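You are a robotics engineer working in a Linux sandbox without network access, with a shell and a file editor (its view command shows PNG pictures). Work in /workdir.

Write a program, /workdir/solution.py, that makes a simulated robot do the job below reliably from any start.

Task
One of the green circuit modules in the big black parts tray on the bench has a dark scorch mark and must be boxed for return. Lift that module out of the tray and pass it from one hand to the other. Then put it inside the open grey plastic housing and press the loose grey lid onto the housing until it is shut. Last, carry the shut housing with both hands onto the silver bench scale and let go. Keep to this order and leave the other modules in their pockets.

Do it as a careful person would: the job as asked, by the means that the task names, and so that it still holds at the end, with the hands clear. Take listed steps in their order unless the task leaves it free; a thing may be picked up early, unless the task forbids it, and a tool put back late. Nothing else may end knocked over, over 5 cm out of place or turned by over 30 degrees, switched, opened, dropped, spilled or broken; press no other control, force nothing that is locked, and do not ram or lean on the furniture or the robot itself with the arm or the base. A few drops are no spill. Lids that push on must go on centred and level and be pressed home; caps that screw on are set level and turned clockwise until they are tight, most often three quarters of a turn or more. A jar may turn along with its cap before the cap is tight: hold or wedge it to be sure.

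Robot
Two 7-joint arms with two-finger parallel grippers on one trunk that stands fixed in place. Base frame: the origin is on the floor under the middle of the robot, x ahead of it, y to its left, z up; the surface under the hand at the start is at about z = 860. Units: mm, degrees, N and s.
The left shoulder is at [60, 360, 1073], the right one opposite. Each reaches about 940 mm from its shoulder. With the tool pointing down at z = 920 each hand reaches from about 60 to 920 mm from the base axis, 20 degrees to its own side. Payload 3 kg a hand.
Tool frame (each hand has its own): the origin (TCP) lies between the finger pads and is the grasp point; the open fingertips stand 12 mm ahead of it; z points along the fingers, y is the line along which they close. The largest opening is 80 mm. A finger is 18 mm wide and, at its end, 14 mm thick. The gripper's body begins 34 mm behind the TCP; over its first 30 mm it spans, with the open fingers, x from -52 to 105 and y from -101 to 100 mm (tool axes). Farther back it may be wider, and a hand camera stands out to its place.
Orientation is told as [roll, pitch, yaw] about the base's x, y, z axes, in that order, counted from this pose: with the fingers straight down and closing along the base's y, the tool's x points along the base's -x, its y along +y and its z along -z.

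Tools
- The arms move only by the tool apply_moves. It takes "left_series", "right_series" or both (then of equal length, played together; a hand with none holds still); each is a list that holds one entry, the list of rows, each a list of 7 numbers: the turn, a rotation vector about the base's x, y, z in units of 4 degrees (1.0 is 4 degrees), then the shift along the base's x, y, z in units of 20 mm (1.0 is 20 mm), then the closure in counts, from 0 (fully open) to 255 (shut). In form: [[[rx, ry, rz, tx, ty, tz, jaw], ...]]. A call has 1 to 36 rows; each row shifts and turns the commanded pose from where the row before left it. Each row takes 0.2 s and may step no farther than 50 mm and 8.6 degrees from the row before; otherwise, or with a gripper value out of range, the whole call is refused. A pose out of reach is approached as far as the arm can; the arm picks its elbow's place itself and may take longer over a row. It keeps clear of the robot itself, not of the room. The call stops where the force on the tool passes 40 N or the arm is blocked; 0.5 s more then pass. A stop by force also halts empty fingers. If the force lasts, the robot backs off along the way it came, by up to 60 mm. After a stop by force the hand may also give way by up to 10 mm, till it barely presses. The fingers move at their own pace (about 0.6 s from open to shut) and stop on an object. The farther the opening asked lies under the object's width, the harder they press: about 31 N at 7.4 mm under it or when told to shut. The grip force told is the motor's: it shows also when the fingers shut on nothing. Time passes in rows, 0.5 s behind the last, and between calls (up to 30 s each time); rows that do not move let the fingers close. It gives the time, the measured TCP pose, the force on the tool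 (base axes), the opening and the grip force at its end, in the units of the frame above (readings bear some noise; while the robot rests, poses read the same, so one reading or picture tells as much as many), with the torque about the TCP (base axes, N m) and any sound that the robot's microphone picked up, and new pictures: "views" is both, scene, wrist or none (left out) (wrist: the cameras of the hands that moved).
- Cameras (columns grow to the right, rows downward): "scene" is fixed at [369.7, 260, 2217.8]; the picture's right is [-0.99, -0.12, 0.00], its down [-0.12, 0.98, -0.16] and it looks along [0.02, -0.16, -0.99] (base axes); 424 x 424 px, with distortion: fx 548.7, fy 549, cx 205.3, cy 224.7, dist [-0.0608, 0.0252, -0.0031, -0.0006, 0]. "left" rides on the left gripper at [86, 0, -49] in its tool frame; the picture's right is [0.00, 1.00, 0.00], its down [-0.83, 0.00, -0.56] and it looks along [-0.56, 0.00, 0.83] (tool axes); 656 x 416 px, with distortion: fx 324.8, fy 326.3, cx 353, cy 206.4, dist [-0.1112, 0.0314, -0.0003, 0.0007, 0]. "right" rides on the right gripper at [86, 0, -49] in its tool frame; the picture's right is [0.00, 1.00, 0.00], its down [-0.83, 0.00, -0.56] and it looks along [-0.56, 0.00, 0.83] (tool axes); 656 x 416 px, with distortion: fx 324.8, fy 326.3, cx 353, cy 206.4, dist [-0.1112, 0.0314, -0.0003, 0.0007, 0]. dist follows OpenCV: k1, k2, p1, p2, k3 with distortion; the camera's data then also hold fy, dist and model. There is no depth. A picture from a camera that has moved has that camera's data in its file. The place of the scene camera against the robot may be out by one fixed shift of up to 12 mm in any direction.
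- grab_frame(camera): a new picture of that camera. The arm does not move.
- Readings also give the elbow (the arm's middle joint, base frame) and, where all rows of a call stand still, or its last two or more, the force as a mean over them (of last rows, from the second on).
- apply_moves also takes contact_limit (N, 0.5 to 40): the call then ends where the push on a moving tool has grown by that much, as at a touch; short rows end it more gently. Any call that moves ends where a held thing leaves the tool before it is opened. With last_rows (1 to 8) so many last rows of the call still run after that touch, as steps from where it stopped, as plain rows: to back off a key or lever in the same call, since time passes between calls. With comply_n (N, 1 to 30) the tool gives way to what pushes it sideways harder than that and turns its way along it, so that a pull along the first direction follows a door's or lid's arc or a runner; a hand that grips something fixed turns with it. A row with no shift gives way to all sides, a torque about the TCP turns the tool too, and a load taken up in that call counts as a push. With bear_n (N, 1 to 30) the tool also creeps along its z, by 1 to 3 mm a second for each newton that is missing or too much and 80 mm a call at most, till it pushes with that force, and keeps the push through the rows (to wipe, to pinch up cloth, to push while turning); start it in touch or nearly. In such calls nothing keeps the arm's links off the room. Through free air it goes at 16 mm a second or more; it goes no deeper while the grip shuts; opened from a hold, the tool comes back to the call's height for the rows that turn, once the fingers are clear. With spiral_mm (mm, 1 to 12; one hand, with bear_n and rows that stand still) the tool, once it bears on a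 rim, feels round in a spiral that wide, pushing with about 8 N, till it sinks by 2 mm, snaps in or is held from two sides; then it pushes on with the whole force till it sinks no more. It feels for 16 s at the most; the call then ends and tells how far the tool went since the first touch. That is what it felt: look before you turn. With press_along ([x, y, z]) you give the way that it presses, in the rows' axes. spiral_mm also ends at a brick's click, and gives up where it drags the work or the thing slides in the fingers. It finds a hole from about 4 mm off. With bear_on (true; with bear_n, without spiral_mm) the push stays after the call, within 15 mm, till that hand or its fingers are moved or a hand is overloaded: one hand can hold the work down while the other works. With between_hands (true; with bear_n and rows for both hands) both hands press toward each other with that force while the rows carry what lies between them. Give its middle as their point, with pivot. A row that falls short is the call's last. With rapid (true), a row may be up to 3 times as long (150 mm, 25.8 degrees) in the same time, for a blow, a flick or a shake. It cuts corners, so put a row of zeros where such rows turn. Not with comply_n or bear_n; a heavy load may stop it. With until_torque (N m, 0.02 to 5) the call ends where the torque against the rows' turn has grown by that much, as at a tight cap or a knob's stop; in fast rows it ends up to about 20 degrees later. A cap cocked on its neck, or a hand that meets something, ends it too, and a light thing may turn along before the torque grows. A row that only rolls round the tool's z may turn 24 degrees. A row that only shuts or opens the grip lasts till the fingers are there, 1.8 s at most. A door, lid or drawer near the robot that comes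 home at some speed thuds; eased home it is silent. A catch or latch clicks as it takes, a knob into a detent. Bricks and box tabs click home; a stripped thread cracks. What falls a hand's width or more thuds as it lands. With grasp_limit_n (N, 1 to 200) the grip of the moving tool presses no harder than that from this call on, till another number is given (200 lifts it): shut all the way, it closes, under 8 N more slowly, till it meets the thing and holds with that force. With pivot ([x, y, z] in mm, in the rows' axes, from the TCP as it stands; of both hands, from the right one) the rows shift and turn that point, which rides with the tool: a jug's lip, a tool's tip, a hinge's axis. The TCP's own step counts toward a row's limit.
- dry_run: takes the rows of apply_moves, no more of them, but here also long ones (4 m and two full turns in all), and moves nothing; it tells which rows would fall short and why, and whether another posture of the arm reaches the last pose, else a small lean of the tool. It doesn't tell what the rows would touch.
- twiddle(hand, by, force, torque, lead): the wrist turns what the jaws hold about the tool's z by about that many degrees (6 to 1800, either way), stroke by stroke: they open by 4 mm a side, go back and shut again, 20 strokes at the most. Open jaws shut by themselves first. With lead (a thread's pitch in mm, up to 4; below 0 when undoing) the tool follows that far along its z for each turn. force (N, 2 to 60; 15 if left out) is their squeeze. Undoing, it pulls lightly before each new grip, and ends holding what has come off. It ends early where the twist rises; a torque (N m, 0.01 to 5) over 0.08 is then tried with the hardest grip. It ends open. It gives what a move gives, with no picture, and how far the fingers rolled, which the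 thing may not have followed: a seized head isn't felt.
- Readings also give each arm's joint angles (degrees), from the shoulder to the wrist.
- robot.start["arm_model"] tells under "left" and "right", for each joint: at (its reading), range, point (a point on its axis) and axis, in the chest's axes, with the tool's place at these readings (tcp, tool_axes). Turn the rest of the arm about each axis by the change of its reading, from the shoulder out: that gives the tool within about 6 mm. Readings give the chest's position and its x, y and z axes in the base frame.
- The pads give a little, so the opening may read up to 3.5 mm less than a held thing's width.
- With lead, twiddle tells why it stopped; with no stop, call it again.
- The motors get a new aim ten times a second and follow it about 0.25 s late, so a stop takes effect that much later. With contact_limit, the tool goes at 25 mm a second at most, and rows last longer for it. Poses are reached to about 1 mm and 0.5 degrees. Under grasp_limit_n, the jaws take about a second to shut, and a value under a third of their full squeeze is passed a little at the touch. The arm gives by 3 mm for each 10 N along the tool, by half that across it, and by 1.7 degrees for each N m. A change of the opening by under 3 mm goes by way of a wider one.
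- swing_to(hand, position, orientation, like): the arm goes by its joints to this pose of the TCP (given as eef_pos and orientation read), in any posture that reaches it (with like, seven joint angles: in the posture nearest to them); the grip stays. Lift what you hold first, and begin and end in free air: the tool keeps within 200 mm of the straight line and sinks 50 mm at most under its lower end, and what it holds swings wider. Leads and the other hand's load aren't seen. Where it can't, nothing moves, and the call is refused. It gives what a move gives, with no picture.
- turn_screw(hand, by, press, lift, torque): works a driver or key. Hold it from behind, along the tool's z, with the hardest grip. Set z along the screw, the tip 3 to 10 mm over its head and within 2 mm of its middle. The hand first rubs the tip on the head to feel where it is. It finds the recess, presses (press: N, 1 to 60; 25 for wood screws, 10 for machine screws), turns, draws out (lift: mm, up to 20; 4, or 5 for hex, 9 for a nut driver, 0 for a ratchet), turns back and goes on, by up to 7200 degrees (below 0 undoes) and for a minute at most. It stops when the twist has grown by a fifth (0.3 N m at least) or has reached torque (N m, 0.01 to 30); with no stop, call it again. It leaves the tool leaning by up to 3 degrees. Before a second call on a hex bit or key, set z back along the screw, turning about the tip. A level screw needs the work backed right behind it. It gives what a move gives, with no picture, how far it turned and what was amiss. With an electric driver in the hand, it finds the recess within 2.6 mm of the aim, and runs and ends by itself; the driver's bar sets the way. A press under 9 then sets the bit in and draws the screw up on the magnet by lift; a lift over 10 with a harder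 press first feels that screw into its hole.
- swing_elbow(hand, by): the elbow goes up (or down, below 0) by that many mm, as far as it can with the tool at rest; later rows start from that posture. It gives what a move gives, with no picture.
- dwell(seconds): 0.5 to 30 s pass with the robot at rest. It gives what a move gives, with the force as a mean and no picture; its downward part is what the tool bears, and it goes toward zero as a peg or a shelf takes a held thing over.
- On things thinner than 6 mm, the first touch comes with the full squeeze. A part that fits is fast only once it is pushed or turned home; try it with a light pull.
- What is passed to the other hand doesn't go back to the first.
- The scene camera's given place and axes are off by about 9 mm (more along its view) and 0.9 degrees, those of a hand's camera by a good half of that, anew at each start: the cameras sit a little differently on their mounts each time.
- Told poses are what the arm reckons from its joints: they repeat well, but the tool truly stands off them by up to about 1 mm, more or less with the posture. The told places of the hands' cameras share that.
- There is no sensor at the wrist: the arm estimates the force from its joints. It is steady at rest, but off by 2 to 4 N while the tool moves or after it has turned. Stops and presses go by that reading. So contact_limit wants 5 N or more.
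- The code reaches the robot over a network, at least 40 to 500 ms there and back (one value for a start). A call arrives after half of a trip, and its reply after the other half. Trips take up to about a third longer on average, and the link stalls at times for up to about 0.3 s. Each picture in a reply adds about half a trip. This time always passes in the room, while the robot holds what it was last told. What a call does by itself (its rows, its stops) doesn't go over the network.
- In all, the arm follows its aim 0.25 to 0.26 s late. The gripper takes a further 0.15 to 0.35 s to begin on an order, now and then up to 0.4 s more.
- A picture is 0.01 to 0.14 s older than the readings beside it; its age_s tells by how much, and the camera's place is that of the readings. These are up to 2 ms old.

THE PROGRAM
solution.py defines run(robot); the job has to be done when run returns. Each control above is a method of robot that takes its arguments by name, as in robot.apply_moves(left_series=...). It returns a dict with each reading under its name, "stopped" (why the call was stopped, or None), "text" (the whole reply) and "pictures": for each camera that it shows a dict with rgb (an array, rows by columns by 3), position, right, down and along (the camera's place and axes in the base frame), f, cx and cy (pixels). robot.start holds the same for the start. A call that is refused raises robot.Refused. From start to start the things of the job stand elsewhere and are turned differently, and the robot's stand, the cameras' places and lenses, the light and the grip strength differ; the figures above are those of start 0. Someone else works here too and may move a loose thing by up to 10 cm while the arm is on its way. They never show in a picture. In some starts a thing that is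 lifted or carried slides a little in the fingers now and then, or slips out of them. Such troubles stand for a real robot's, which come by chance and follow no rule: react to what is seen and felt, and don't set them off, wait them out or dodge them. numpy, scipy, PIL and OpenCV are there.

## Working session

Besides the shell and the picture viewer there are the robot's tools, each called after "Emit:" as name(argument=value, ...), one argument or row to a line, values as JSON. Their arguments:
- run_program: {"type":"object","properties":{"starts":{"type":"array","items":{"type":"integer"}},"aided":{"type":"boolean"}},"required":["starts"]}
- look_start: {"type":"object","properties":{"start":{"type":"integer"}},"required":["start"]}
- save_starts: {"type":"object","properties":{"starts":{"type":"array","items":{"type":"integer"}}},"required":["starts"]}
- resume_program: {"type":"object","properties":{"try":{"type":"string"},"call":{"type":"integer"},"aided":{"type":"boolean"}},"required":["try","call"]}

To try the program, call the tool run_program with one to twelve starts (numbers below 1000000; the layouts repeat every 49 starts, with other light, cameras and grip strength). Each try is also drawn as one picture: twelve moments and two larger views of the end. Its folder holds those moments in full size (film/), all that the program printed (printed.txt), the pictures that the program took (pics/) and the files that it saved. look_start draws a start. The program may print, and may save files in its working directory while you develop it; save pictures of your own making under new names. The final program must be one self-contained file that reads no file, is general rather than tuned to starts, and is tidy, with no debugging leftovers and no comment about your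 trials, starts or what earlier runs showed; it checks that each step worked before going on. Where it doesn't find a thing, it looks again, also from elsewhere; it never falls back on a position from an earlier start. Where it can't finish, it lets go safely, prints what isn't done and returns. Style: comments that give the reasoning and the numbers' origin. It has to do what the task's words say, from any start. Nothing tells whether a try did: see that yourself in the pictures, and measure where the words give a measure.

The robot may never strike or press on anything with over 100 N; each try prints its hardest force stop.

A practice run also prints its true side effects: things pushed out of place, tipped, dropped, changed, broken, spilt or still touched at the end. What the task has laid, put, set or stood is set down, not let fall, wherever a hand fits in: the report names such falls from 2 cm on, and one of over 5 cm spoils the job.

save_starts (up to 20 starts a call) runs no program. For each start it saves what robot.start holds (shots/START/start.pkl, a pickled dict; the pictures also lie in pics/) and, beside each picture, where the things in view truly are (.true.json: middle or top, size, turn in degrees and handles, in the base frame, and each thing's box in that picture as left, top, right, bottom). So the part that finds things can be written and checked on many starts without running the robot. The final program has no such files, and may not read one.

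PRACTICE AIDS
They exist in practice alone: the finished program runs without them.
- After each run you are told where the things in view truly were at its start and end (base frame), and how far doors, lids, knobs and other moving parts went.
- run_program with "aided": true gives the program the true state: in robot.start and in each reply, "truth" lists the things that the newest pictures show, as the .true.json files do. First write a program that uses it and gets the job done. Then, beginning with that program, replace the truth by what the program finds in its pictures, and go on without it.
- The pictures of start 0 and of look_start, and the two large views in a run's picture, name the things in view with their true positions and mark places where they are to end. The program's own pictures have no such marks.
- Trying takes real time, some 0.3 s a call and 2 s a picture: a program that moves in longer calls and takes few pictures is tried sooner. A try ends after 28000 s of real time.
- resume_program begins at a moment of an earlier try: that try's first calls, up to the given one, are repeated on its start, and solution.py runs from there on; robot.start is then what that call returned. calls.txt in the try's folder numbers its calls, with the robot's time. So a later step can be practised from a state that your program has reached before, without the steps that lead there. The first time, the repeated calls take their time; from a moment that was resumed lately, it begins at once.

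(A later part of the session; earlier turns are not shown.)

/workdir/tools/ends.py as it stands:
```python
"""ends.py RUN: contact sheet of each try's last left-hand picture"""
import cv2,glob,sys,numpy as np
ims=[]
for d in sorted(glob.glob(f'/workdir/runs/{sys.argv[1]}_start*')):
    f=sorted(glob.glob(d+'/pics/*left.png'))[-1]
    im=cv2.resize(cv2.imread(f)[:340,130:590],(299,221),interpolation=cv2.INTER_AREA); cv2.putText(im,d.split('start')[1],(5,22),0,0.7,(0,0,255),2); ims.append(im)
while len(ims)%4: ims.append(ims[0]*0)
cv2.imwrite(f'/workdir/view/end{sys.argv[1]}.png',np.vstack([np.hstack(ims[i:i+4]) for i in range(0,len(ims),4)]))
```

View /workdir/view/end036.png

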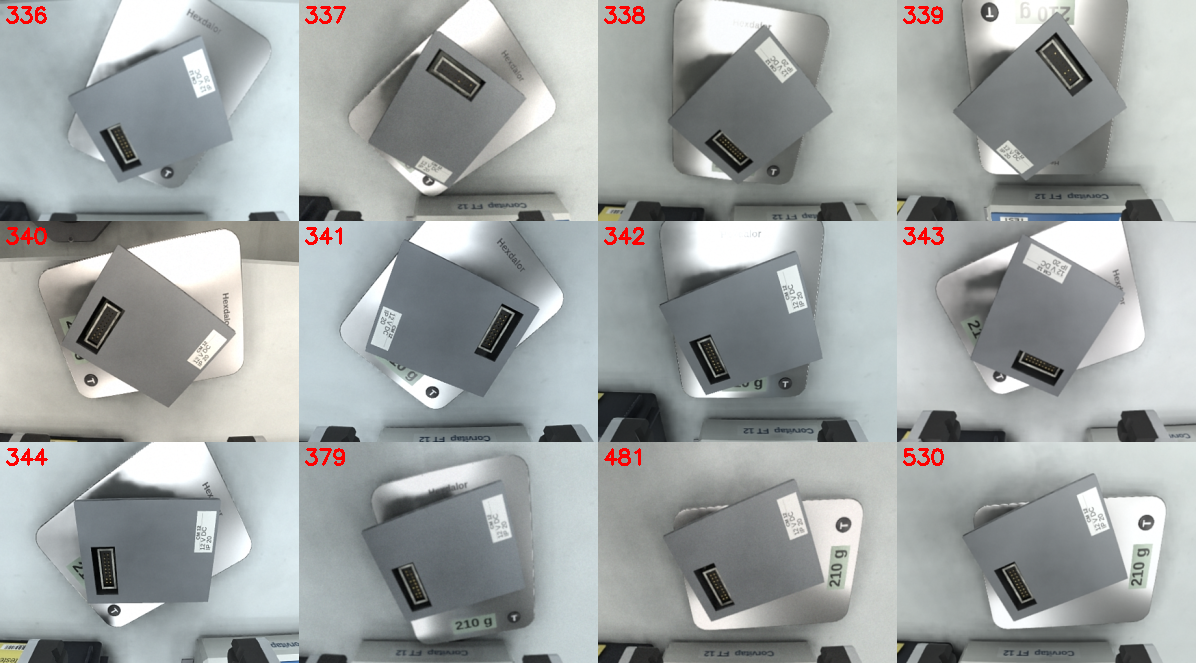

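Emit:
run_program(
  starts=[345,346,347,348,349,350,351,352,353,354,355,356],
)

```text
start 345: the program ran to its end; ended at 349 s after 138 calls; force stops 0; side effects: none; picture: runs/037_start345/film.png
truly, at the start (base frame, mm): scorched control module middle [684.0, 102.0, 924.0], turned 0.0 degrees; module housing middle [388.0, 31.0, 879.0], turned -12.0 degrees; bench scale middle [381.0, 318.0, 869.0], turned -172.0 degrees; control module middle [684.0, -219.0, 924.0], turned 0.0 degrees; housing lid middle [450.0, -180.0, 913.0], turned -90.0 degrees; green test button middle [645.0, 417.0, 921.0], slid to -0.0 (shut 0.0, open 4.0); control module middle [787.0, -58.0, 924.0], turned 0.0 degrees; duct tape middle [430.0, -180.0, 884.0], turned -90.0 degrees; yellow lot label middle [602.0, 127.0, 906.0], turned -90.0 degrees; control module middle [684.0, -378.0, 924.0], turned 0.0 degrees; tester lid middle [796.0, 495.0, 963.0], turned to 0.0 degrees (shut 0.0, open 100.0); tester power switch middle [645.0, 575.0, 927.0], turned to 0.0 degrees (shut 0.0, open 90.0); sprung test probes middle [785.0, 494.0, 935.0], slid to -0.0 (shut 0.0, open 5.0); control module middle [891.0, -219.0, 924.0], turned 0.0 degrees; bench parts tray middle [890.0, -138.0, 912.0], turned 0.0 degrees; control module middle [786.0, -378.0, 924.0], turned 0.0 degrees
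truly, at the end (base frame, mm): scorched control module middle [379.0, 324.0, 897.0], turned 166.0 degrees; module housing middle [379.0, 324.0, 897.0], turned -14.0 degrees; bench scale middle [381.0, 318.0, 869.0], turned -172.0 degrees; housing lid middle [379.0, 324.0, 914.0], turned 166.0 degrees; bench scale tare button middle [315.0, 395.0, 879.0], slid to -0.0 (shut 0.0, open 2.0); green test button middle [645.0, 417.0, 921.0], slid to -0.0 (shut 0.0, open 4.0); control module middle [684.0, -378.0, 924.0], turned 0.0 degrees; duct tape middle [430.0, -180.0, 884.0], turned -90.0 degrees; tester lid middle [796.0, 495.0, 963.0], turned to 0.0 degrees (shut 0.0, open 100.0); sprung test probes middle [785.0, 494.0, 935.0], slid to -0.0 (shut 0.0, open 5.0); control module middle [786.0, -378.0, 924.0], turned 0.0 degrees; control module middle [684.0, -219.0, 924.0], turned 0.0 degrees
truly, parts that move: green test button slides from 0 (shut) to 4 (open) mm: -0 at the start, -0 to -0 on the way, -0 at the end; tester lid turns from 0 (shut) to 100 (open) degrees: 0 at the start, 0 to 0 on the way, 0 at the end; tester power switch turns from 0 (shut) to 90 (open) degrees: 0 at the start, 0 to 0 on the way, 0 at the end; sprung test probes slides from 0 (shut) to 5 (open) mm: -0 at the start, -0 to -0 on the way, -0 at the end; bench scale tare button slides from 0 (shut) to 2 (open) mm: -0 at the start, -0 to -0 on the way, -0 at the end; right bench drawer slides from 0 (shut) to 220 (open) mm: 0 at the start, 0 to 0 on the way, 0 at the end

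start 346: the program ran to its end; ended at 335 s after 136 calls; force stops 0; side effects: none; picture: runs/037_start346/film.png
truly, at the start (base frame, mm): scorched control module middle [681.0, 220.0, 924.0], turned 0.0 degrees; module housing middle [339.0, 37.0, 879.0], turned 47.0 degrees; bench scale middle [448.0, 228.0, 869.0], turned -84.0 degrees; yellow lot label middle [599.0, 245.0, 906.0], turned -90.0 degrees; bench scale tare button middle [369.0, 164.0, 879.0], slid to -0.0 (shut 0.0, open 2.0); green test button middle [595.0, 467.0, 921.0], slid to -0.0 (shut 0.0, open 4.0); control module middle [681.0, -101.0, 924.0], turned 0.0 degrees; control module middle [681.0, -260.0, 924.0], turned 0.0 degrees; housing lid middle [400.0, -130.0, 913.0], turned -90.0 degrees; duct tape middle [380.0, -130.0, 884.0], turned -90.0 degrees; control module middle [783.0, -260.0, 924.0], turned 0.0 degrees; tester power switch middle [595.0, 625.0, 927.0], turned to 0.0 degrees (shut 0.0, open 90.0); tester lid middle [746.0, 545.0, 963.0], turned to 0.0 degrees (shut 0.0, open 100.0); sprung test probes middle [734.0, 545.0, 935.0], slid to -0.0 (shut 0.0, open 5.0); control module middle [784.0, 60.0, 924.0], turned 0.0 degrees; control module middle [888.0, -101.0, 924.0], turned 0.0 degrees
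truly, at the end (base frame, mm): scorched control module middle [449.0, 231.0, 897.0], turned -135.0 degrees; module housing middle [448.0, 232.0, 897.0], turned 48.0 degrees; bench scale middle [448.0, 228.0, 869.0], turned -84.0 degrees; green test button middle [595.0, 467.0, 921.0], slid to -0.0 (shut 0.0, open 4.0); tester power switch middle [595.0, 625.0, 927.0], turned to 0.0 degrees (shut 0.0, open 90.0); housing lid middle [448.0, 232.0, 914.0], turned -132.0 degrees; tester lid middle [746.0, 545.0, 963.0], turned to 0.0 degrees (shut 0.0, open 100.0); sprung test probes middle [734.0, 545.0, 935.0], slid to -0.0 (shut 0.0, open 5.0); yellow lot label middle [599.0, 245.0, 906.0], turned -90.0 degrees; control module middle [681.0, -260.0, 924.0], turned 0.0 degrees; bench scale tare button middle [369.0, 164.0, 879.0], slid to -0.0 (shut 0.0, open 2.0); duct tape middle [380.0, -130.0, 884.0], turned -90.0 degrees
truly, parts that move: bench scale tare button slides from 0 (shut) to 2 (open) mm: -0 at the start, -0 to -0 on the way, -0 at the end; green test button slides from 0 (shut) to 4 (open) mm: -0 at the start, -0 to -0 on the way, -0 at the end; tester power switch turns from 0 (shut) to 90 (open) degrees: 0 at the start, 0 to 0 on the way, 0 at the end; tester lid turns from 0 (shut) to 100 (open) degrees: 0 at the start, 0 to 0 on the way, 0 at the end; sprung test probes slides from 0 (shut) to 5 (open) mm: -0 at the start, -0 to -0 on the way, -0 at the end; right bench drawer slides from 0 (shut) to 220 (open) mm: 0 at the start, 0 to 0 on the way, 0 at the end

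start 347: the program ran to its end; ended at 410 s after 166 calls; force stops 0; side effects: none; picture: runs/037_start347/film.png
truly, at the start (base frame, mm): scorched control module middle [689.0, 120.0, 924.0], turned 0.0 degrees; module housing middle [509.0, 74.0, 879.0], turned 93.0 degrees; bench scale middle [454.0, 374.0, 869.0], turned -163.0 degrees; housing lid middle [500.0, -230.0, 913.0], turned -90.0 degrees; control module middle [689.0, -201.0, 924.0], turned 0.0 degrees; duct tape middle [480.0, -230.0, 884.0], turned -90.0 degrees; control module middle [792.0, -40.0, 924.0], turned 0.0 degrees; yellow lot label middle [607.0, 145.0, 906.0], turned -90.0 degrees; bench scale tare button middle [377.0, 441.0, 879.0], slid to -0.0 (shut 0.0, open 2.0); green test button middle [695.0, 367.0, 921.0], slid to -0.0 (shut 0.0, open 4.0); control module middle [689.0, -360.0, 924.0], turned 0.0 degrees; tester power switch middle [695.0, 525.0, 927.0], turned to 0.0 degrees (shut 0.0, open 90.0); control module middle [791.0, -360.0, 924.0], turned 0.0 degrees; control module middle [896.0, -201.0, 924.0], turned 0.0 degrees; bench parts tray middle [895.0, -120.0, 912.0], turned 0.0 degrees
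truly, at the end (base frame, mm): scorched control module middle [456.0, 381.0, 897.0], turned -135.0 degrees; module housing middle [458.0, 378.0, 897.0], turned 45.0 degrees; bench scale middle [454.0, 374.0, 869.0], turned -163.0 degrees; housing lid middle [458.0, 378.0, 914.0], turned -135.0 degrees; bench scale tare button middle [377.0, 441.0, 879.0], slid to -0.0 (shut 0.0, open 2.0); tester power switch middle [695.0, 525.0, 927.0], turned to 0.0 degrees (shut 0.0, open 90.0); control module middle [689.0, -360.0, 924.0], turned 0.0 degrees; duct tape middle [480.0, -230.0, 884.0], turned -90.0 degrees; green test button middle [695.0, 367.0, 921.0], slid to -0.0 (shut 0.0, open 4.0); control module middle [791.0, -360.0, 924.0], turned 0.0 degrees; control module middle [689.0, -201.0, 924.0], turned 0.0 degrees
truly, parts that move: bench scale tare button slides from 0 (shut) to 2 (open) mm: -0 at the start, -0 to -0 on the way, -0 at the end; green test button slides from 0 (shut) to 4 (open) mm: -0 at the start, -0 to -0 on the way, -0 at the end; tester power switch turns from 0 (shut) to 90 (open) degrees: 0 at the start, 0 to 0 on the way, 0 at the end; tester lid turns from 0 (shut) to 100 (open) degrees: 0 at the start, 0 to 0 on the way, 0 at the end; sprung test probes slides from 0 (shut) to 5 (open) mm: -0 at the start, -0 to -0 on the way, -0 at the end; middle bench drawer slides from 0 (shut) to 220 (open) mm: 0 at the start, 0 to 0 on the way, 0 at the end
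Setback: the left hand has missed the housing

start 348: the program ran to its end; ended at 464 s after 153 calls; force stops 0; side effects: none; picture: runs/037_start348/film.png
truly, at the start (base frame, mm): scorched control module middle [734.0, 114.0, 924.0], turned 0.0 degrees; module housing middle [544.0, -49.0, 879.0], turned 81.0 degrees; bench scale middle [447.0, 166.0, 869.0], turned 68.0 degrees; housing lid middle [500.0, -180.0, 913.0], turned -90.0 degrees; yellow lot label middle [652.0, 139.0, 906.0], turned -90.0 degrees; duct tape middle [480.0, -180.0, 884.0], turned -90.0 degrees; bench scale tare button middle [548.0, 184.0, 879.0], slid to -0.0 (shut 0.0, open 2.0); control module middle [734.0, -207.0, 924.0], turned 0.0 degrees; green test button middle [695.0, 417.0, 921.0], slid to -0.0 (shut 0.0, open 4.0); control module middle [734.0, -366.0, 924.0], turned 0.0 degrees; control module middle [837.0, -46.0, 924.0], turned 0.0 degrees
truly, at the end (base frame, mm): scorched control module middle [445.0, 167.0, 897.0], turned -99.0 degrees; module housing middle [445.0, 167.0, 897.0], turned 81.0 degrees; bench scale middle [447.0, 166.0, 869.0], turned 68.0 degrees; green test button middle [695.0, 417.0, 921.0], slid to -0.0 (shut 0.0, open 4.0); control module middle [734.0, -366.0, 924.0], turned 0.0 degrees; duct tape middle [480.0, -180.0, 884.0], turned -90.0 degrees; housing lid middle [445.0, 167.0, 914.0], turned -98.0 degrees; bench scale tare button middle [548.0, 184.0, 879.0], slid to -0.0 (shut 0.0, open 2.0)
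truly, parts that move: bench scale tare button slides from 0 (shut) to 2 (open) mm: -0 at the start, -0 to -0 on the way, -0 at the end; green test button slides from 0 (shut) to 4 (open) mm: -0 at the start, -0 to -0 on the way, -0 at the end; tester lid turns from 0 (shut) to 100 (open) degrees: 0 at the start, 0 to 0 on the way, 0 at the end; tester power switch turns from 0 (shut) to 90 (open) degrees: 0 at the start, 0 to 0 on the way, 0 at the end; right bench drawer slides from 0 (shut) to 220 (open) mm: 0 at the start, 0 to 0 on the way, 0 at the end; sprung test probes slides from 0 (shut) to 5 (open) mm: -0 at the start, -0 to -0 on the way, -0 at the end

start 349: the program ran to its end; ended at 407 s after 155 calls; force stops 0; side effects: none; picture: runs/037_start349/film.png
truly, at the start (base frame, mm): scorched control module middle [734.0, 81.0, 924.0], turned 0.0 degrees; module housing middle [489.0, 42.0, 879.0], turned -94.0 degrees; bench scale middle [504.0, 331.0, 869.0], turned 156.0 degrees; housing lid middle [500.0, -180.0, 913.0], turned -90.0 degrees; yellow lot label middle [652.0, 106.0, 906.0], turned -90.0 degrees; green test button middle [695.0, 417.0, 921.0], slid to -0.0 (shut 0.0, open 4.0); duct tape middle [480.0, -180.0, 884.0], turned -90.0 degrees; bench scale tare button middle [488.0, 432.0, 879.0], slid to -0.0 (shut 0.0, open 2.0); control module middle [734.0, -240.0, 924.0], turned 0.0 degrees; control module middle [837.0, -79.0, 924.0], turned 0.0 degrees; tester power switch middle [695.0, 575.0, 927.0], turned to 0.0 degrees (shut 0.0, open 90.0); control module middle [734.0, -399.0, 924.0], turned 0.0 degrees; tester lid middle [846.0, 495.0, 963.0], turned to 0.0 degrees (shut 0.0, open 100.0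)
truly, at the end (base frame, mm): scorched control module middle [504.0, 330.0, 897.0], turned 44.0 degrees; module housing middle [504.0, 332.0, 897.0], turned -136.0 degrees; bench scale middle [504.0, 331.0, 869.0], turned 156.0 degrees; bench scale tare button middle [488.0, 432.0, 879.0], slid to -0.0 (shut 0.0, open 2.0); housing lid middle [504.0, 332.0, 914.0], turned 44.0 degrees; tester power switch middle [695.0, 575.0, 927.0], turned to 0.0 degrees (shut 0.0, open 90.0); green test button middle [695.0, 417.0, 921.0], slid to -0.0 (shut 0.0, open 4.0); control module middle [734.0, -399.0, 924.0], turned 0.0 degrees; duct tape middle [480.0, -180.0, 884.0], turned -90.0 degrees; control module middle [734.0, -240.0, 924.0], turned 0.0 degrees
truly, parts that move: green test button slides from 0 (shut) to 4 (open) mm: -0 at the start, -0 to -0 on the way, -0 at the end; bench scale tare button slides from 0 (shut) to 2 (open) mm: -0 at the start, -0 to -0 on the way, -0 at the end; tester power switch turns from 0 (shut) to 90 (open) degrees: 0 at the start, 0 to 0 on the way, 0 at the end; tester lid turns from 0 (shut) to 100 (open) degrees: 0 at the start, 0 to 0 on the way, 0 at the end; right bench drawer slides from 0 (shut) to 220 (open) mm: 0 at the start, 0 to 0 on the way, 0 at the end; sprung test probes slides from 0 (shut) to 5 (open) mm: -0 at the start, -0 to -0 on the way, -0 at the end

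start 350: the program ran to its end; ended at 386 s after 140 calls; force stops 0; side effects: none; picture: runs/037_start350/film.png
truly, at the start (base frame, mm): scorched control module middle [684.0, 262.0, 924.0], turned 0.0 degrees; module housing middle [384.0, 99.0, 879.0], turned 53.0 degrees; bench scale middle [383.0, 368.0, 869.0], turned 177.0 degrees; housing lid middle [450.0, -130.0, 913.0], turned -90.0 degrees; control module middle [684.0, -59.0, 924.0], turned 0.0 degrees; duct tape middle [430.0, -130.0, 884.0], turned -90.0 degrees; control module middle [684.0, -218.0, 924.0], turned 0.0 degrees; green test button middle [645.0, 467.0, 921.0], slid to -0.0 (shut 0.0, open 4.0); yellow lot label middle [602.0, 287.0, 906.0], turned -90.0 degrees; control module middle [786.0, -218.0, 924.0], turned 0.0 degrees; control module middle [787.0, 102.0, 924.0], turned 0.0 degrees; tester power switch middle [645.0, 625.0, 927.0], turned to 0.0 degrees (shut 0.0, open 90.0)
truly, at the end (base frame, mm): scorched control module middle [382.0, 365.0, 897.0], turned 55.0 degrees; module housing middle [381.0, 368.0, 897.0], turned 56.0 degrees; bench scale middle [383.0, 368.0, 869.0], turned 177.0 degrees; housing lid middle [381.0, 368.0, 914.0], turned 56.0 degrees; bench scale tare button middle [332.0, 457.0, 879.0], slid to -0.0 (shut 0.0, open 2.0); green test button middle [645.0, 467.0, 921.0], slid to -0.0 (shut 0.0, open 4.0); tester power switch middle [645.0, 625.0, 927.0], turned to 0.0 degrees (shut 0.0, open 90.0); yellow lot label middle [602.0, 287.0, 906.0], turned -90.0 degrees; tester lid middle [796.0, 545.0, 963.0], turned to 0.0 degrees (shut 0.0, open 100.0); sprung test probes middle [785.0, 544.0, 935.0], slid to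 -0.0 (shut 0.0, open 5.0); control module middle [684.0, -218.0, 924.0], turned 0.0 degrees; duct tape middle [430.0, -130.0, 884.0], turned -90.0 degrees
truly, parts that move: green test button slides from 0 (shut) to 4 (open) mm: -0 at the start, -0 to -0 on the way, -0 at the end; tester power switch turns from 0 (shut) to 90 (open) degrees: 0 at the start, 0 to 0 on the way, 0 at the end; bench scale tare button slides from 0 (shut) to 2 (open) mm: -0 at the start, -0 to -0 on the way, -0 at the end; right bench drawer slides from 0 (shut) to 220 (open) mm: 0 at the start, 0 to 0 on the way, 0 at the end; tester lid turns from 0 (shut) to 100 (open) degrees: 0 at the start, 0 to 0 on the way, 0 at the end; sprung test probes slides from 0 (shut) to 5 (open) mm: -0 at the start, -0 to -0 on the way, -0 at the end

start 351: the program ran to its end; ended at 353 s after 139 calls; force stops 0; side effects: none; picture: runs/037_start351/film.png
truly, at the start (base frame, mm): scorched control module middle [769.0, 120.0, 924.0], turned 0.0 degrees; module housing middle [402.0, -62.0, 879.0], turned -8.0 degrees; bench scale middle [478.0, 330.0, 869.0], turned 164.0 degrees; control module middle [769.0, -201.0, 924.0], turned 0.0 degrees; bench scale tare button middle [448.0, 427.0, 879.0], slid to -0.0 (shut 0.0, open 2.0); housing lid middle [500.0, -230.0, 913.0], turned -90.0 degrees; control module middle [769.0, -360.0, 924.0], turned 0.0 degrees; green test button middle [695.0, 367.0, 921.0], slid to -0.0 (shut 0.0, open 4.0); yellow lot label middle [687.0, 145.0, 906.0], turned -90.0 degrees; duct tape middle [480.0, -230.0, 884.0], turned -90.0 degrees; control module middle [871.0, -360.0, 924.0], turned 0.0 degrees; control module middle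 [872.0, -40.0, 924.0], turned 0.0 degrees; tester power switch middle [695.0, 525.0, 927.0], turned to 0.0 degrees (shut 0.0, open 90.0); control module middle [976.0, -201.0, 924.0], turned 0.0 degrees; control module middle [975.0, -361.0, 924.0], turned 0.0 degrees
truly, at the end (base frame, mm): scorched control module middle [481.0, 330.0, 897.0], turned 171.0 degrees; module housing middle [477.0, 329.0, 897.0], turned -9.0 degrees; bench scale middle [478.0, 330.0, 869.0], turned 164.0 degrees; bench scale tare button middle [448.0, 427.0, 879.0], slid to -0.0 (shut 0.0, open 2.0); housing lid middle [477.0, 329.0, 914.0], turned 170.0 degrees; duct tape middle [480.0, -230.0, 884.0], turned -90.0 degrees; green test button middle [695.0, 367.0, 921.0], slid to -0.0 (shut 0.0, open 4.0); control module middle [769.0, -360.0, 924.0], turned 0.0 degrees
truly, parts that move: bench scale tare button slides from 0 (shut) to 2 (open) mm: -0 at the start, -0 to -0 on the way, -0 at the end; green test button slides from 0 (shut) to 4 (open) mm: -0 at the start, -0 to -0 on the way, -0 at the end; tester power switch turns from 0 (shut) to 90 (open) degrees: 0 at the start, 0 to 0 on the way, 0 at the end; right bench drawer slides from 0 (shut) to 220 (open) mm: 0 at the start, 0 to 0 on the way, 0 at the end; tester lid turns from 0 (shut) to 100 (open) degrees: 0 at the start, 0 to 0 on the way, 0 at the end; sprung test probes slides from 0 (shut) to 5 (open) mm: -0 at the start, -0 to -0 on the way, -0 at the end

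start 352: the program ran to its end; ended at 375 s after 140 calls; force stops 0; side effects: none; picture: runs/037_start352/film.png
truly, at the start (base frame, mm): scorched control module middle [724.0, 170.0, 924.0], turned 0.0 degrees; module housing middle [451.0, 55.0, 879.0], turned 49.0 degrees; bench scale middle [481.0, 320.0, 869.0], turned -152.0 degrees; green test button middle [645.0, 417.0, 921.0], slid to -0.0 (shut 0.0, open 4.0); bench scale tare button middle [392.0, 370.0, 879.0], slid to -0.0 (shut 0.0, open 2.0); control module middle [724.0, -151.0, 924.0], turned 0.0 degrees; housing lid middle [450.0, -180.0, 913.0], turned -90.0 degrees; yellow lot label middle [642.0, 195.0, 906.0], turned -90.0 degrees; duct tape middle [430.0, -180.0, 884.0], turned -90.0 degrees; control module middle [724.0, -310.0, 924.0], turned 0.0 degrees; tester power switch middle [645.0, 575.0, 927.0], turned to 0.0 degrees (shut 0.0, open 90.0); control module middle [827.0, 10.0, 924.0], turned 0.0 degrees; control module middle [826.0, -310.0, 924.0], turned 0.0 degrees; tester lid middle [796.0, 495.0, 963.0], turned to 0.0 degrees (shut 0.0, open 100.0); sprung test probes middle [784.0, 495.0, 935.0], slid to -0.0 (shut 0.0, open 5.0); control module middle [931.0, -151.0, 924.0], turned 0.0 degrees
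truly, at the end (base frame, mm): scorched control module middle [480.0, 313.0, 897.0], turned 52.0 degrees; module housing middle [483.0, 315.0, 897.0], turned 52.0 degrees; bench scale middle [481.0, 320.0, 869.0], turned -152.0 degrees; bench scale tare button middle [392.0, 370.0, 879.0], slid to -0.0 (shut 0.0, open 2.0); tester power switch middle [645.0, 575.0, 927.0], turned to 0.0 degrees (shut 0.0, open 90.0); housing lid middle [483.0, 315.0, 914.0], turned 52.0 degrees; green test button middle [645.0, 417.0, 921.0], slid to -0.0 (shut 0.0, open 4.0); duct tape middle [430.0, -180.0, 884.0], turned -90.0 degrees; control module middle [724.0, -310.0, 924.0], turned 0.0 degrees; tester lid middle [796.0, 495.0, 963.0], turned to 0.0 degrees (shut 0.0, open 100.0)
truly, parts that move: green test button slides from 0 (shut) to 4 (open) mm: -0 at the start, -0 to -0 on the way, -0 at the end; bench scale tare button slides from 0 (shut) to 2 (open) mm: -0 at the start, -0 to -0 on the way, -0 at the end; tester power switch turns from 0 (shut) to 90 (open) degrees: 0 at the start, 0 to 0 on the way, 0 at the end; tester lid turns from 0 (shut) to 100 (open) degrees: 0 at the start, 0 to 0 on the way, 0 at the end; sprung test probes slides from 0 (shut) to 5 (open) mm: -0 at the start, -0 to -0 on the way, -0 at the end

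start 353: the program ran to its end; ended at 395 s after 151 calls; force stops 0; side effects: none; picture: runs/037_start353/film.png
truly, at the start (base frame, mm): scorched control module middle [653.0, 170.0, 924.0], turned 0.0 degrees; module housing middle [408.0, 123.0, 879.0], turned -75.0 degrees; bench scale middle [417.0, 348.0, 869.0], turned -97.0 degrees; control module middle [653.0, -151.0, 924.0], turned 0.0 degrees; yellow lot label middle [571.0, 195.0, 906.0], turned -90.0 degrees; housing lid middle [450.0, -180.0, 913.0], turned -90.0 degrees; bench scale tare button middle [325.0, 304.0, 879.0], slid to -0.0 (shut 0.0, open 2.0); green test button middle [645.0, 417.0, 921.0], slid to -0.0 (shut 0.0, open 4.0); control module middle [653.0, -310.0, 924.0], turned 0.0 degrees; control module middle [756.0, 10.0, 924.0], turned 0.0 degrees; duct tape middle [430.0, -180.0, 884.0], turned -90.0 degrees; control module middle [755.0, -310.0, 924.0], turned 0.0 degrees; control module middle [860.0, -151.0, 924.0], turned 0.0 degrees; tester power switch middle [645.0, 575.0, 927.0], turned to 0.0 degrees (shut 0.0, open 90.0); bench parts tray middle [859.0, -70.0, 912.0], turned 0.0 degrees; control module middle [859.0, -311.0, 924.0], turned 0.0 degrees
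truly, at the end (base frame, mm): scorched control module middle [416.0, 346.0, 897.0], turned -55.0 degrees; module housing middle [417.0, 347.0, 897.0], turned -55.0 degrees; bench scale middle [417.0, 348.0, 869.0], turned -97.0 degrees; housing lid middle [417.0, 347.0, 914.0], turned -55.0 degrees; tester power switch middle [645.0, 575.0, 927.0], turned to 0.0 degrees (shut 0.0, open 90.0); green test button middle [645.0, 417.0, 921.0], slid to -0.0 (shut 0.0, open 4.0); bench scale tare button middle [325.0, 304.0, 879.0], slid to -0.0 (shut 0.0, open 2.0); control module middle [653.0, -310.0, 924.0], turned 0.0 degrees; duct tape middle [430.0, -180.0, 884.0], turned -90.0 degrees; tester lid middle [796.0, 495.0, 963.0], turned to 0.0 degrees (shut 0.0, open 100.0); sprung test probes middle [785.0, 494.0, 935.0], slid to -0.0 (shut 0.0, open 5.0); yellow lot label middle [571.0, 195.0, 906.0], turned -90.0 degrees; control module middle [755.0, -310.0, 924.0], turned 0.0 degrees
truly, parts that move: bench scale tare button slides from 0 (shut) to 2 (open) mm: -0 at the start, -0 to -0 on the way, -0 at the end; green test button slides from 0 (shut) to 4 (open) mm: -0 at the start, -0 to -0 on the way, -0 at the end; tester power switch turns from 0 (shut) to 90 (open) degrees: 0 at the start, 0 to 0 on the way, 0 at the end; tester lid turns from 0 (shut) to 100 (open) degrees: 0 at the start, 0 to 0 on the way, 0 at the end; sprung test probes slides from 0 (shut) to 5 (open) mm: -0 at the start, -0 to -0 on the way, -0 at the end; right bench drawer slides from 0 (shut) to 220 (open) mm: 0 at the start, 0 to 0 on the way, 0 at the end; middle bench drawer slides from 0 (shut) to 220 (open) mm: 0 at the start, 0 to 0 on the way, 0 at the end

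start 354: the program ran to its end; ended at 342 s after 137 calls; force stops 0; side effects: none; picture: runs/037_start354/film.png
truly, at the start (base frame, mm): scorched control module middle [727.0, 170.0, 924.0], turned 0.0 degrees; module housing middle [500.0, 75.0, 879.0], turned 145.0 degrees; bench scale middle [468.0, 350.0, 869.0], turned 102.0 degrees; control module middle [727.0, -151.0, 924.0], turned 0.0 degrees; control module middle [727.0, -310.0, 924.0], turned 0.0 degrees; housing lid middle [450.0, -180.0, 913.0], turned -90.0 degrees; control module middle [830.0, 10.0, 924.0], turned 0.0 degrees; bench scale tare button middle [541.0, 422.0, 879.0], slid to -0.0 (shut 0.0, open 2.0); duct tape middle [430.0, -180.0, 884.0], turned -90.0 degrees; green test button middle [645.0, 417.0, 921.0], slid to -0.0 (shut 0.0, open 4.0); control module middle [829.0, -310.0, 924.0], turned 0.0 degrees; control module middle [934.0, -151.0, 924.0], turned 0.0 degrees; bench parts tray middle [933.0, -70.0, 912.0], turned 0.0 degrees; yellow lot label middle [645.0, 195.0, 906.0], turned -90.0 degrees; tester power switch middle [645.0, 575.0, 927.0], turned to 0.0 degrees (shut 0.0, open 90.0); control module middle [933.0, -311.0, 924.0], turned 0.0 degrees
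truly, at the end (base frame, mm): scorched control module middle [468.0, 354.0, 897.0], turned 144.0 degrees; module housing middle [467.0, 353.0, 897.0], turned 144.0 degrees; bench scale middle [468.0, 350.0, 869.0], turned 102.0 degrees; housing lid middle [467.0, 353.0, 914.0], turned 144.0 degrees; bench scale tare button middle [541.0, 422.0, 879.0], slid to -0.0 (shut 0.0, open 2.0); tester power switch middle [645.0, 575.0, 927.0], turned to 0.0 degrees (shut 0.0, open 90.0); green test button middle [645.0, 417.0, 921.0], slid to -0.0 (shut 0.0, open 4.0); duct tape middle [430.0, -180.0, 884.0], turned -90.0 degrees; tester lid middle [796.0, 495.0, 963.0], turned to 0.0 degrees (shut 0.0, open 100.0); control module middle [727.0, -310.0, 924.0], turned 0.0 degrees; sprung test probes middle [785.0, 494.0, 935.0], slid to -0.0 (shut 0.0, open 5.0)
truly, parts that move: bench scale tare button slides from 0 (shut) to 2 (open) mm: -0 at the start, -0 to -0 on the way, -0 at the end; green test button slides from 0 (shut) to 4 (open) mm: -0 at the start, -0 to -0 on the way, -0 at the end; tester power switch turns from 0 (shut) to 90 (open) degrees: 0 at the start, 0 to 0 on the way, 0 at the end; tester lid turns from 0 (shut) to 100 (open) degrees: 0 at the start, 0 to 0 on the way, 0 at the end; sprung test probes slides from 0 (shut) to 5 (open) mm: -0 at the start, -0 to -0 on the way, -0 at the end

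start 355: the program ran to its end; ended at 407 s after 140 calls; force stops 0; side effects: none; picture: runs/037_start355/film.png
truly, at the start (base frame, mm): scorched control module middle [684.0, 80.0, 924.0], turned 0.0 degrees; module housing middle [386.0, 42.0, 879.0], turned 153.0 degrees; bench scale middle [471.0, 406.0, 869.0], turned 18.0 degrees; green test button middle [645.0, 367.0, 921.0], slid to -0.0 (shut 0.0, open 4.0); control module middle [684.0, -241.0, 924.0], turned 0.0 degrees; bench scale tare button middle [550.0, 341.0, 879.0], slid to -0.0 (shut 0.0, open 2.0); control module middle [787.0, -80.0, 924.0], turned 0.0 degrees; yellow lot label middle [602.0, 105.0, 906.0], turned -90.0 degrees; tester lid middle [796.0, 445.0, 963.0], turned to 0.0 degrees (shut 0.0, open 100.0); housing lid middle [450.0, -230.0, 913.0], turned -90.0 degrees; tester power switch middle [645.0, 525.0, 927.0], turned to 0.0 degrees (shut 0.0, open 90.0); sprung test probes middle [785.0, 444.0, 935.0], slid to -0.0 (shut 0.0, open 5.0); control module middle [684.0, -400.0, 924.0], turned 0.0 degrees; control module middle [891.0, -241.0, 924.0], turned 0.0 degrees; bench parts tray middle [890.0, -160.0, 912.0], turned 0.0 degrees; control module middle [786.0, -400.0, 924.0], turned 0.0 degrees
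truly, at the end (base frame, mm): scorched control module middle [476.0, 400.0, 897.0], turned 139.0 degrees; module housing middle [472.0, 402.0, 897.0], turned 139.0 degrees; bench scale middle [471.0, 406.0, 869.0], turned 18.0 degrees; housing lid middle [472.0, 402.0, 914.0], turned 138.0 degrees; tester power switch middle [645.0, 525.0, 927.0], turned to 0.0 degrees (shut 0.0, open 90.0); bench scale tare button middle [550.0, 341.0, 879.0], slid to -0.0 (shut 0.0, open 2.0); green test button middle [645.0, 367.0, 921.0], slid to -0.0 (shut 0.0, open 4.0); control module middle [684.0, -400.0, 924.0], turned 0.0 degrees; duct tape middle [430.0, -230.0, 884.0], turned -90.0 degrees; tester lid middle [796.0, 445.0, 963.0], turned to 0.0 degrees (shut 0.0, open 100.0); sprung test probes middle [785.0, 444.0, 935.0], slid to -0.0 (shut 0.0, open 5.0); control module middle [684.0, -241.0, 924.0], turned 0.0 degrees; control module middle [786.0, -400.0, 924.0], turned 0.0 degrees
truly, parts that move: green test button slides from 0 (shut) to 4 (open) mm: -0 at the start, -0 to -0 on the way, -0 at the end; bench scale tare button slides from 0 (shut) to 2 (open) mm: -0 at the start, -0 to -0 on the way, -0 at the end; tester lid turns from 0 (shut) to 100 (open) degrees: 0 at the start, 0 to 0 on the way, 0 at the end; tester power switch turns from 0 (shut) to 90 (open) degrees: 0 at the start, 0 to 0 on the way, 0 at the end; sprung test probes slides from 0 (shut) to 5 (open) mm: -0 at the start, -0 to -0 on the way, -0 at the end; right bench drawer slides from 0 (shut) to 220 (open) mm: 0 at the start, 0 to 0 on the way, 0 at the end; middle bench drawer slides from 0 (shut) to 220 (open) mm: 0 at the start, 0 to 0 on the way, 0 at the end

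start 356: the program ran to its end; ended at 461 s after 164 calls; force stops 0; side effects: none; picture: runs/037_start356/film.png
truly, at the start (base frame, mm): scorched control module middle [684.0, 132.0, 924.0], turned 0.0 degrees; module housing middle [432.0, 47.0, 879.0], turned 30.0 degrees; bench scale middle [411.0, 244.0, 869.0], turned -90.0 degrees; yellow lot label middle [602.0, 157.0, 906.0], turned -90.0 degrees; control module middle [684.0, -189.0, 924.0], turned 0.0 degrees; housing lid middle [450.0, -130.0, 913.0], turned -90.0 degrees; bench scale tare button middle [325.0, 190.0, 879.0], slid to -0.0 (shut 0.0, open 2.0); duct tape middle [430.0, -130.0, 884.0], turned -90.0 degrees; green test button middle [645.0, 467.0, 921.0], slid to -0.0 (shut 0.0, open 4.0); control module middle [787.0, -28.0, 924.0], turned 0.0 degrees; control module middle [684.0, -348.0, 924.0], turned 0.0 degrees; control module middle [786.0, -348.0, 924.0], turned 0.0 degrees; control module middle [891.0, -189.0, 924.0], turned 0.0 degrees; bench parts tray middle [890.0, -108.0, 912.0], turned 0.0 degrees; tester power switch middle [645.0, 625.0, 927.0], turned to 0.0 degrees (shut 0.0, open 90.0)
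truly, at the end (base frame, mm): scorched control module middle [410.0, 246.0, 897.0], turned -147.0 degrees; module housing middle [412.0, 245.0, 897.0], turned 32.0 degrees; bench scale middle [411.0, 244.0, 869.0], turned -90.0 degrees; green test button middle [645.0, 467.0, 921.0], slid to -0.0 (shut 0.0, open 4.0); tester power switch middle [645.0, 625.0, 927.0], turned to 0.0 degrees (shut 0.0, open 90.0); housing lid middle [412.0, 245.0, 914.0], turned -148.0 degrees; control module middle [684.0, -348.0, 924.0], turned 0.0 degrees; tester lid middle [796.0, 545.0, 963.0], turned to 0.0 degrees (shut 0.0, open 100.0); sprung test probes middle [784.0, 545.0, 935.0], slid to -0.0 (shut 0.0, open 5.0); bench scale tare button middle [325.0, 190.0, 879.0], slid to -0.0 (shut 0.0, open 2.0); duct tape middle [430.0, -130.0, 884.0], turned -90.0 degrees; control module middle [786.0, -348.0, 924.0], turned 0.0 degrees
truly, parts that move: bench scale tare button slides from 0 (shut) to 2 (open) mm: -0 at the start, -0 to -0 on the way, -0 at the end; green test button slides from 0 (shut) to 4 (open) mm: -0 at the start, -0 to -0 on the way, -0 at the end; tester power switch turns from 0 (shut) to 90 (open) degrees: 0 at the start, 0 to 0 on the way, 0 at the end; right bench drawer slides from 0 (shut) to 220 (open) mm: 0 at the start, 0 to 0 on the way, 0 at the end; tester lid turns from 0 (shut) to 100 (open) degrees: 0 at the start, 0 to 0 on the way, 0 at the end; sprung test probes slides from 0 (shut) to 5 (open) mm: -0 at the start, -0 to -0 on the way, -0 at the end
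Setback: a move was stopped (stopped in row 8 (left hand): the held thing left the tool; the commanded pose is now the measured one)
```

```bash
cd /workdir && md5sum solution.py; grep -n -i -E "open\(|pickle|imwrite|truth|debug|todo|start [0-9]|run [0-9]|trial|earlier|layout [0-9]|import " solution.py; python3 -m pyflakes solution.py 2>&1 | head; awk '{ if (length($0)>m) m=length($0) } END {print "longest line", m}' solution.py; sed -n 1,40p solution.py
```

```text
e7eefb33d92e4f4e65f0edc458f8bd8e  solution.py
14:import itertools
15:import re
16:from collections import namedtuple
17:from contextlib import suppress
19:import cv2
20:import numpy as np
21:import scipy.fft
22:from scipy.ndimage import gaussian_filter, gaussian_filter1d, map_coordinates
23:from scipy.optimize import least_squares
24:from scipy.spatial.transform import Rotation
python3.13: No module named pyflakes
longest line 116
"""Box the scorched module, shut the housing and carry it onto the bench scale.

There is no depth, so things are found by fitting models of their edges to the hand cameras'
pictures. The lid fits within a millimetre; hence each camera's place on its mount is measured first.
The left hand lifts the module by its connector, and the right takes it over and lays it in the
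housing. The right hand puts the lid on and presses it home. The shut housing is too wide for the
jaws, so each hand pinches one of its corners for the carry.

Each step ends with a check by sight, touch or sound. A failed check raises a Setback, after which
the step is taken up again from a fresh look.

Lengths are in mm and angles in degrees. Poses are 4x4 matrices in the base frame.
"""
import itertools
import re
from collections import namedtuple
from contextlib import suppress

import cv2
import numpy as np
import scipy.fft
from scipy.ndimage import gaussian_filter, gaussian_filter1d, map_coordinates
from scipy.optimize import least_squares
from scipy.spatial.transform import Rotation

LEFT, RIGHT = 'left', 'right'
HANDS = (LEFT, RIGHT)
OTHER = {LEFT: RIGHT, RIGHT: LEFT}
BENCH = 860.0


class Setback(Exception):
    """A step did not go as planned; the job looks afresh and goes on from what it sees."""


class FellShort(Setback):
    """An arm could not quite reach a pose."""


class Lost(Setback):
```

```bash
cd /workdir; md5sum solution.py runs/037_start356/solution.py; python3 tools/ends.py 037; grep . runs/037_start*/printed.txt; for s in 036_start339 037_start356 036_start337; do echo == $s; ls runs/$s runs/$s/film; done
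```

```text
e7eefb33d92e4f4e65f0edc458f8bd8e  solution.py
e7eefb33d92e4f4e65f0edc458f8bd8e  runs/037_start356/solution.py
runs/037_start347/printed.txt:Setback: the left hand has missed the housing
runs/037_start356/printed.txt:Setback: a move was stopped (stopped in row 8 (left hand): the held thing left the tool; the commanded pose is now the measured one)
== 036_start339
runs/036_start339:
calls.txt
film
film.png
pics
printed.txt
solution.py

runs/036_start339/film:
00_0s.png
01_16s.png
02_66s.png
03_88s.png
04_134s.png
05_159s.png
06_205s.png
07_244s.png
08_309s.png
09_372s.png
10_458s.png
11_533s.png
== 037_start356
runs/037_start356:
calls.txt
film
film.png
pics
printed.txt
solution.py

runs/037_start356/film:
00_0s.png
01_22s.png
02_63s.png
03_80s.png
04_128s.png
05_150s.png
06_181s.png
07_243s.png
08_291s.png
09_326s.png
10_389s.png
11_461s.png
== 036_start337
runs/036_start337:
calls.txt
film
film.png
pics
printed.txt
solution.py

runs/036_start337/film:
00_0s.png
01_18s.png
02_65s.png
03_112s.png
04_135s.png
05_163s.png
06_184s.png
07_220s.png
08_269s.png
09_317s.png
10_373s.png
11_424s.png
```

View /workdir/view/end037.png

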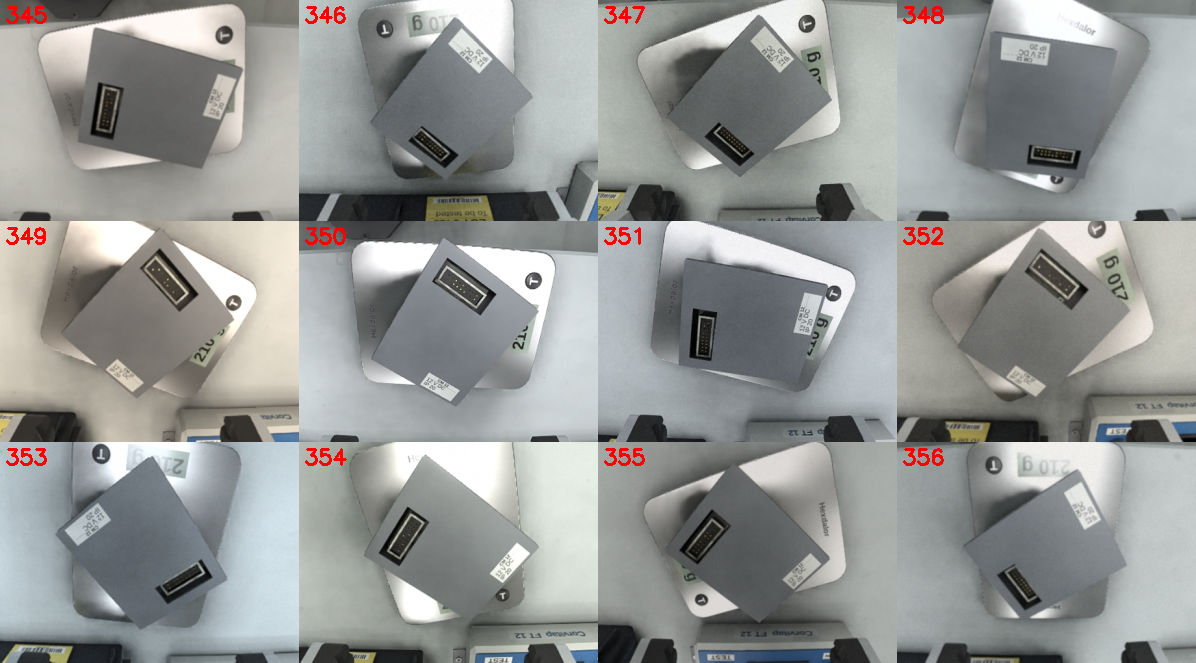

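```bash
cd /workdir && for s in 036_start339 037_start356; do echo == $s; grep -n -i "left the tool\|thud\|stopped" runs/$s/calls.txt | cut -c1-260 | head; sed -n 1,3p runs/$s/calls.txt | cut -c1-200; ls runs/$s/pics | grep png | tr '\n' ' '; echo; done
```

```text
== 036_start339
1 3.7 s apply_moves
2 5.4 s apply_moves
3 5.7 s grab_frame
000_left.png 000_right.png 000_scene.png 004_left.png 006_left.png 009_left.png 011_left.png 014_left.png 016_left.png 019_left.png 022_left.png 026_right.png 029_right.png 031_right.png 034_right.png 037_right.png 040_right.png 044_left.png 048_right.png 050_right.png 054_left.png 056_left.png 060_right.png 065_left.png 077_right.png 082_left.png 084_left.png 088_left.png 099_left.png 101_left.png 103_left.png 106_left.png 108_left.png 110_left.png 112_left.png 115_left.png 119_left.png 128_right.png 131_right.png 139_right.png 140_right.png 143_right.png 149_right.png 151_right.png 153_right.png 155_right.png 158_right.png 161_right.png 169_right.png 170_right.png 188_left.png 190_left.png 196_left.png 197_right.png 205_left.png 206_right.png 213_left.png 214_left.png 
== 037_start356
1 2.7 s apply_moves
2 4.4 s apply_moves
3 4.7 s grab_frame
000_left.png 000_right.png 000_scene.png 003_left.png 006_left.png 008_left.png 010_left.png 013_left.png 015_left.png 018_left.png 021_left.png 025_right.png 028_right.png 030_right.png 033_right.png 035_right.png 038_right.png 042_left.png 046_right.png 048_right.png 052_left.png 055_left.png 059_right.png 062_left.png 065_left.png 069_left.png 080_left.png 082_left.png 084_left.png 087_left.png 089_left.png 091_left.png 094_left.png 096_left.png 100_left.png 109_right.png 112_right.png 120_right.png 121_right.png 124_right.png 129_right.png 131_right.png 133_right.png 136_right.png 138_right.png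 141_right.png 148_right.png 149_right.png 166_left.png 169_left.png 175_left.png 176_right.png 183_left.png 184_right.png 192_left.png 193_left.png 
```

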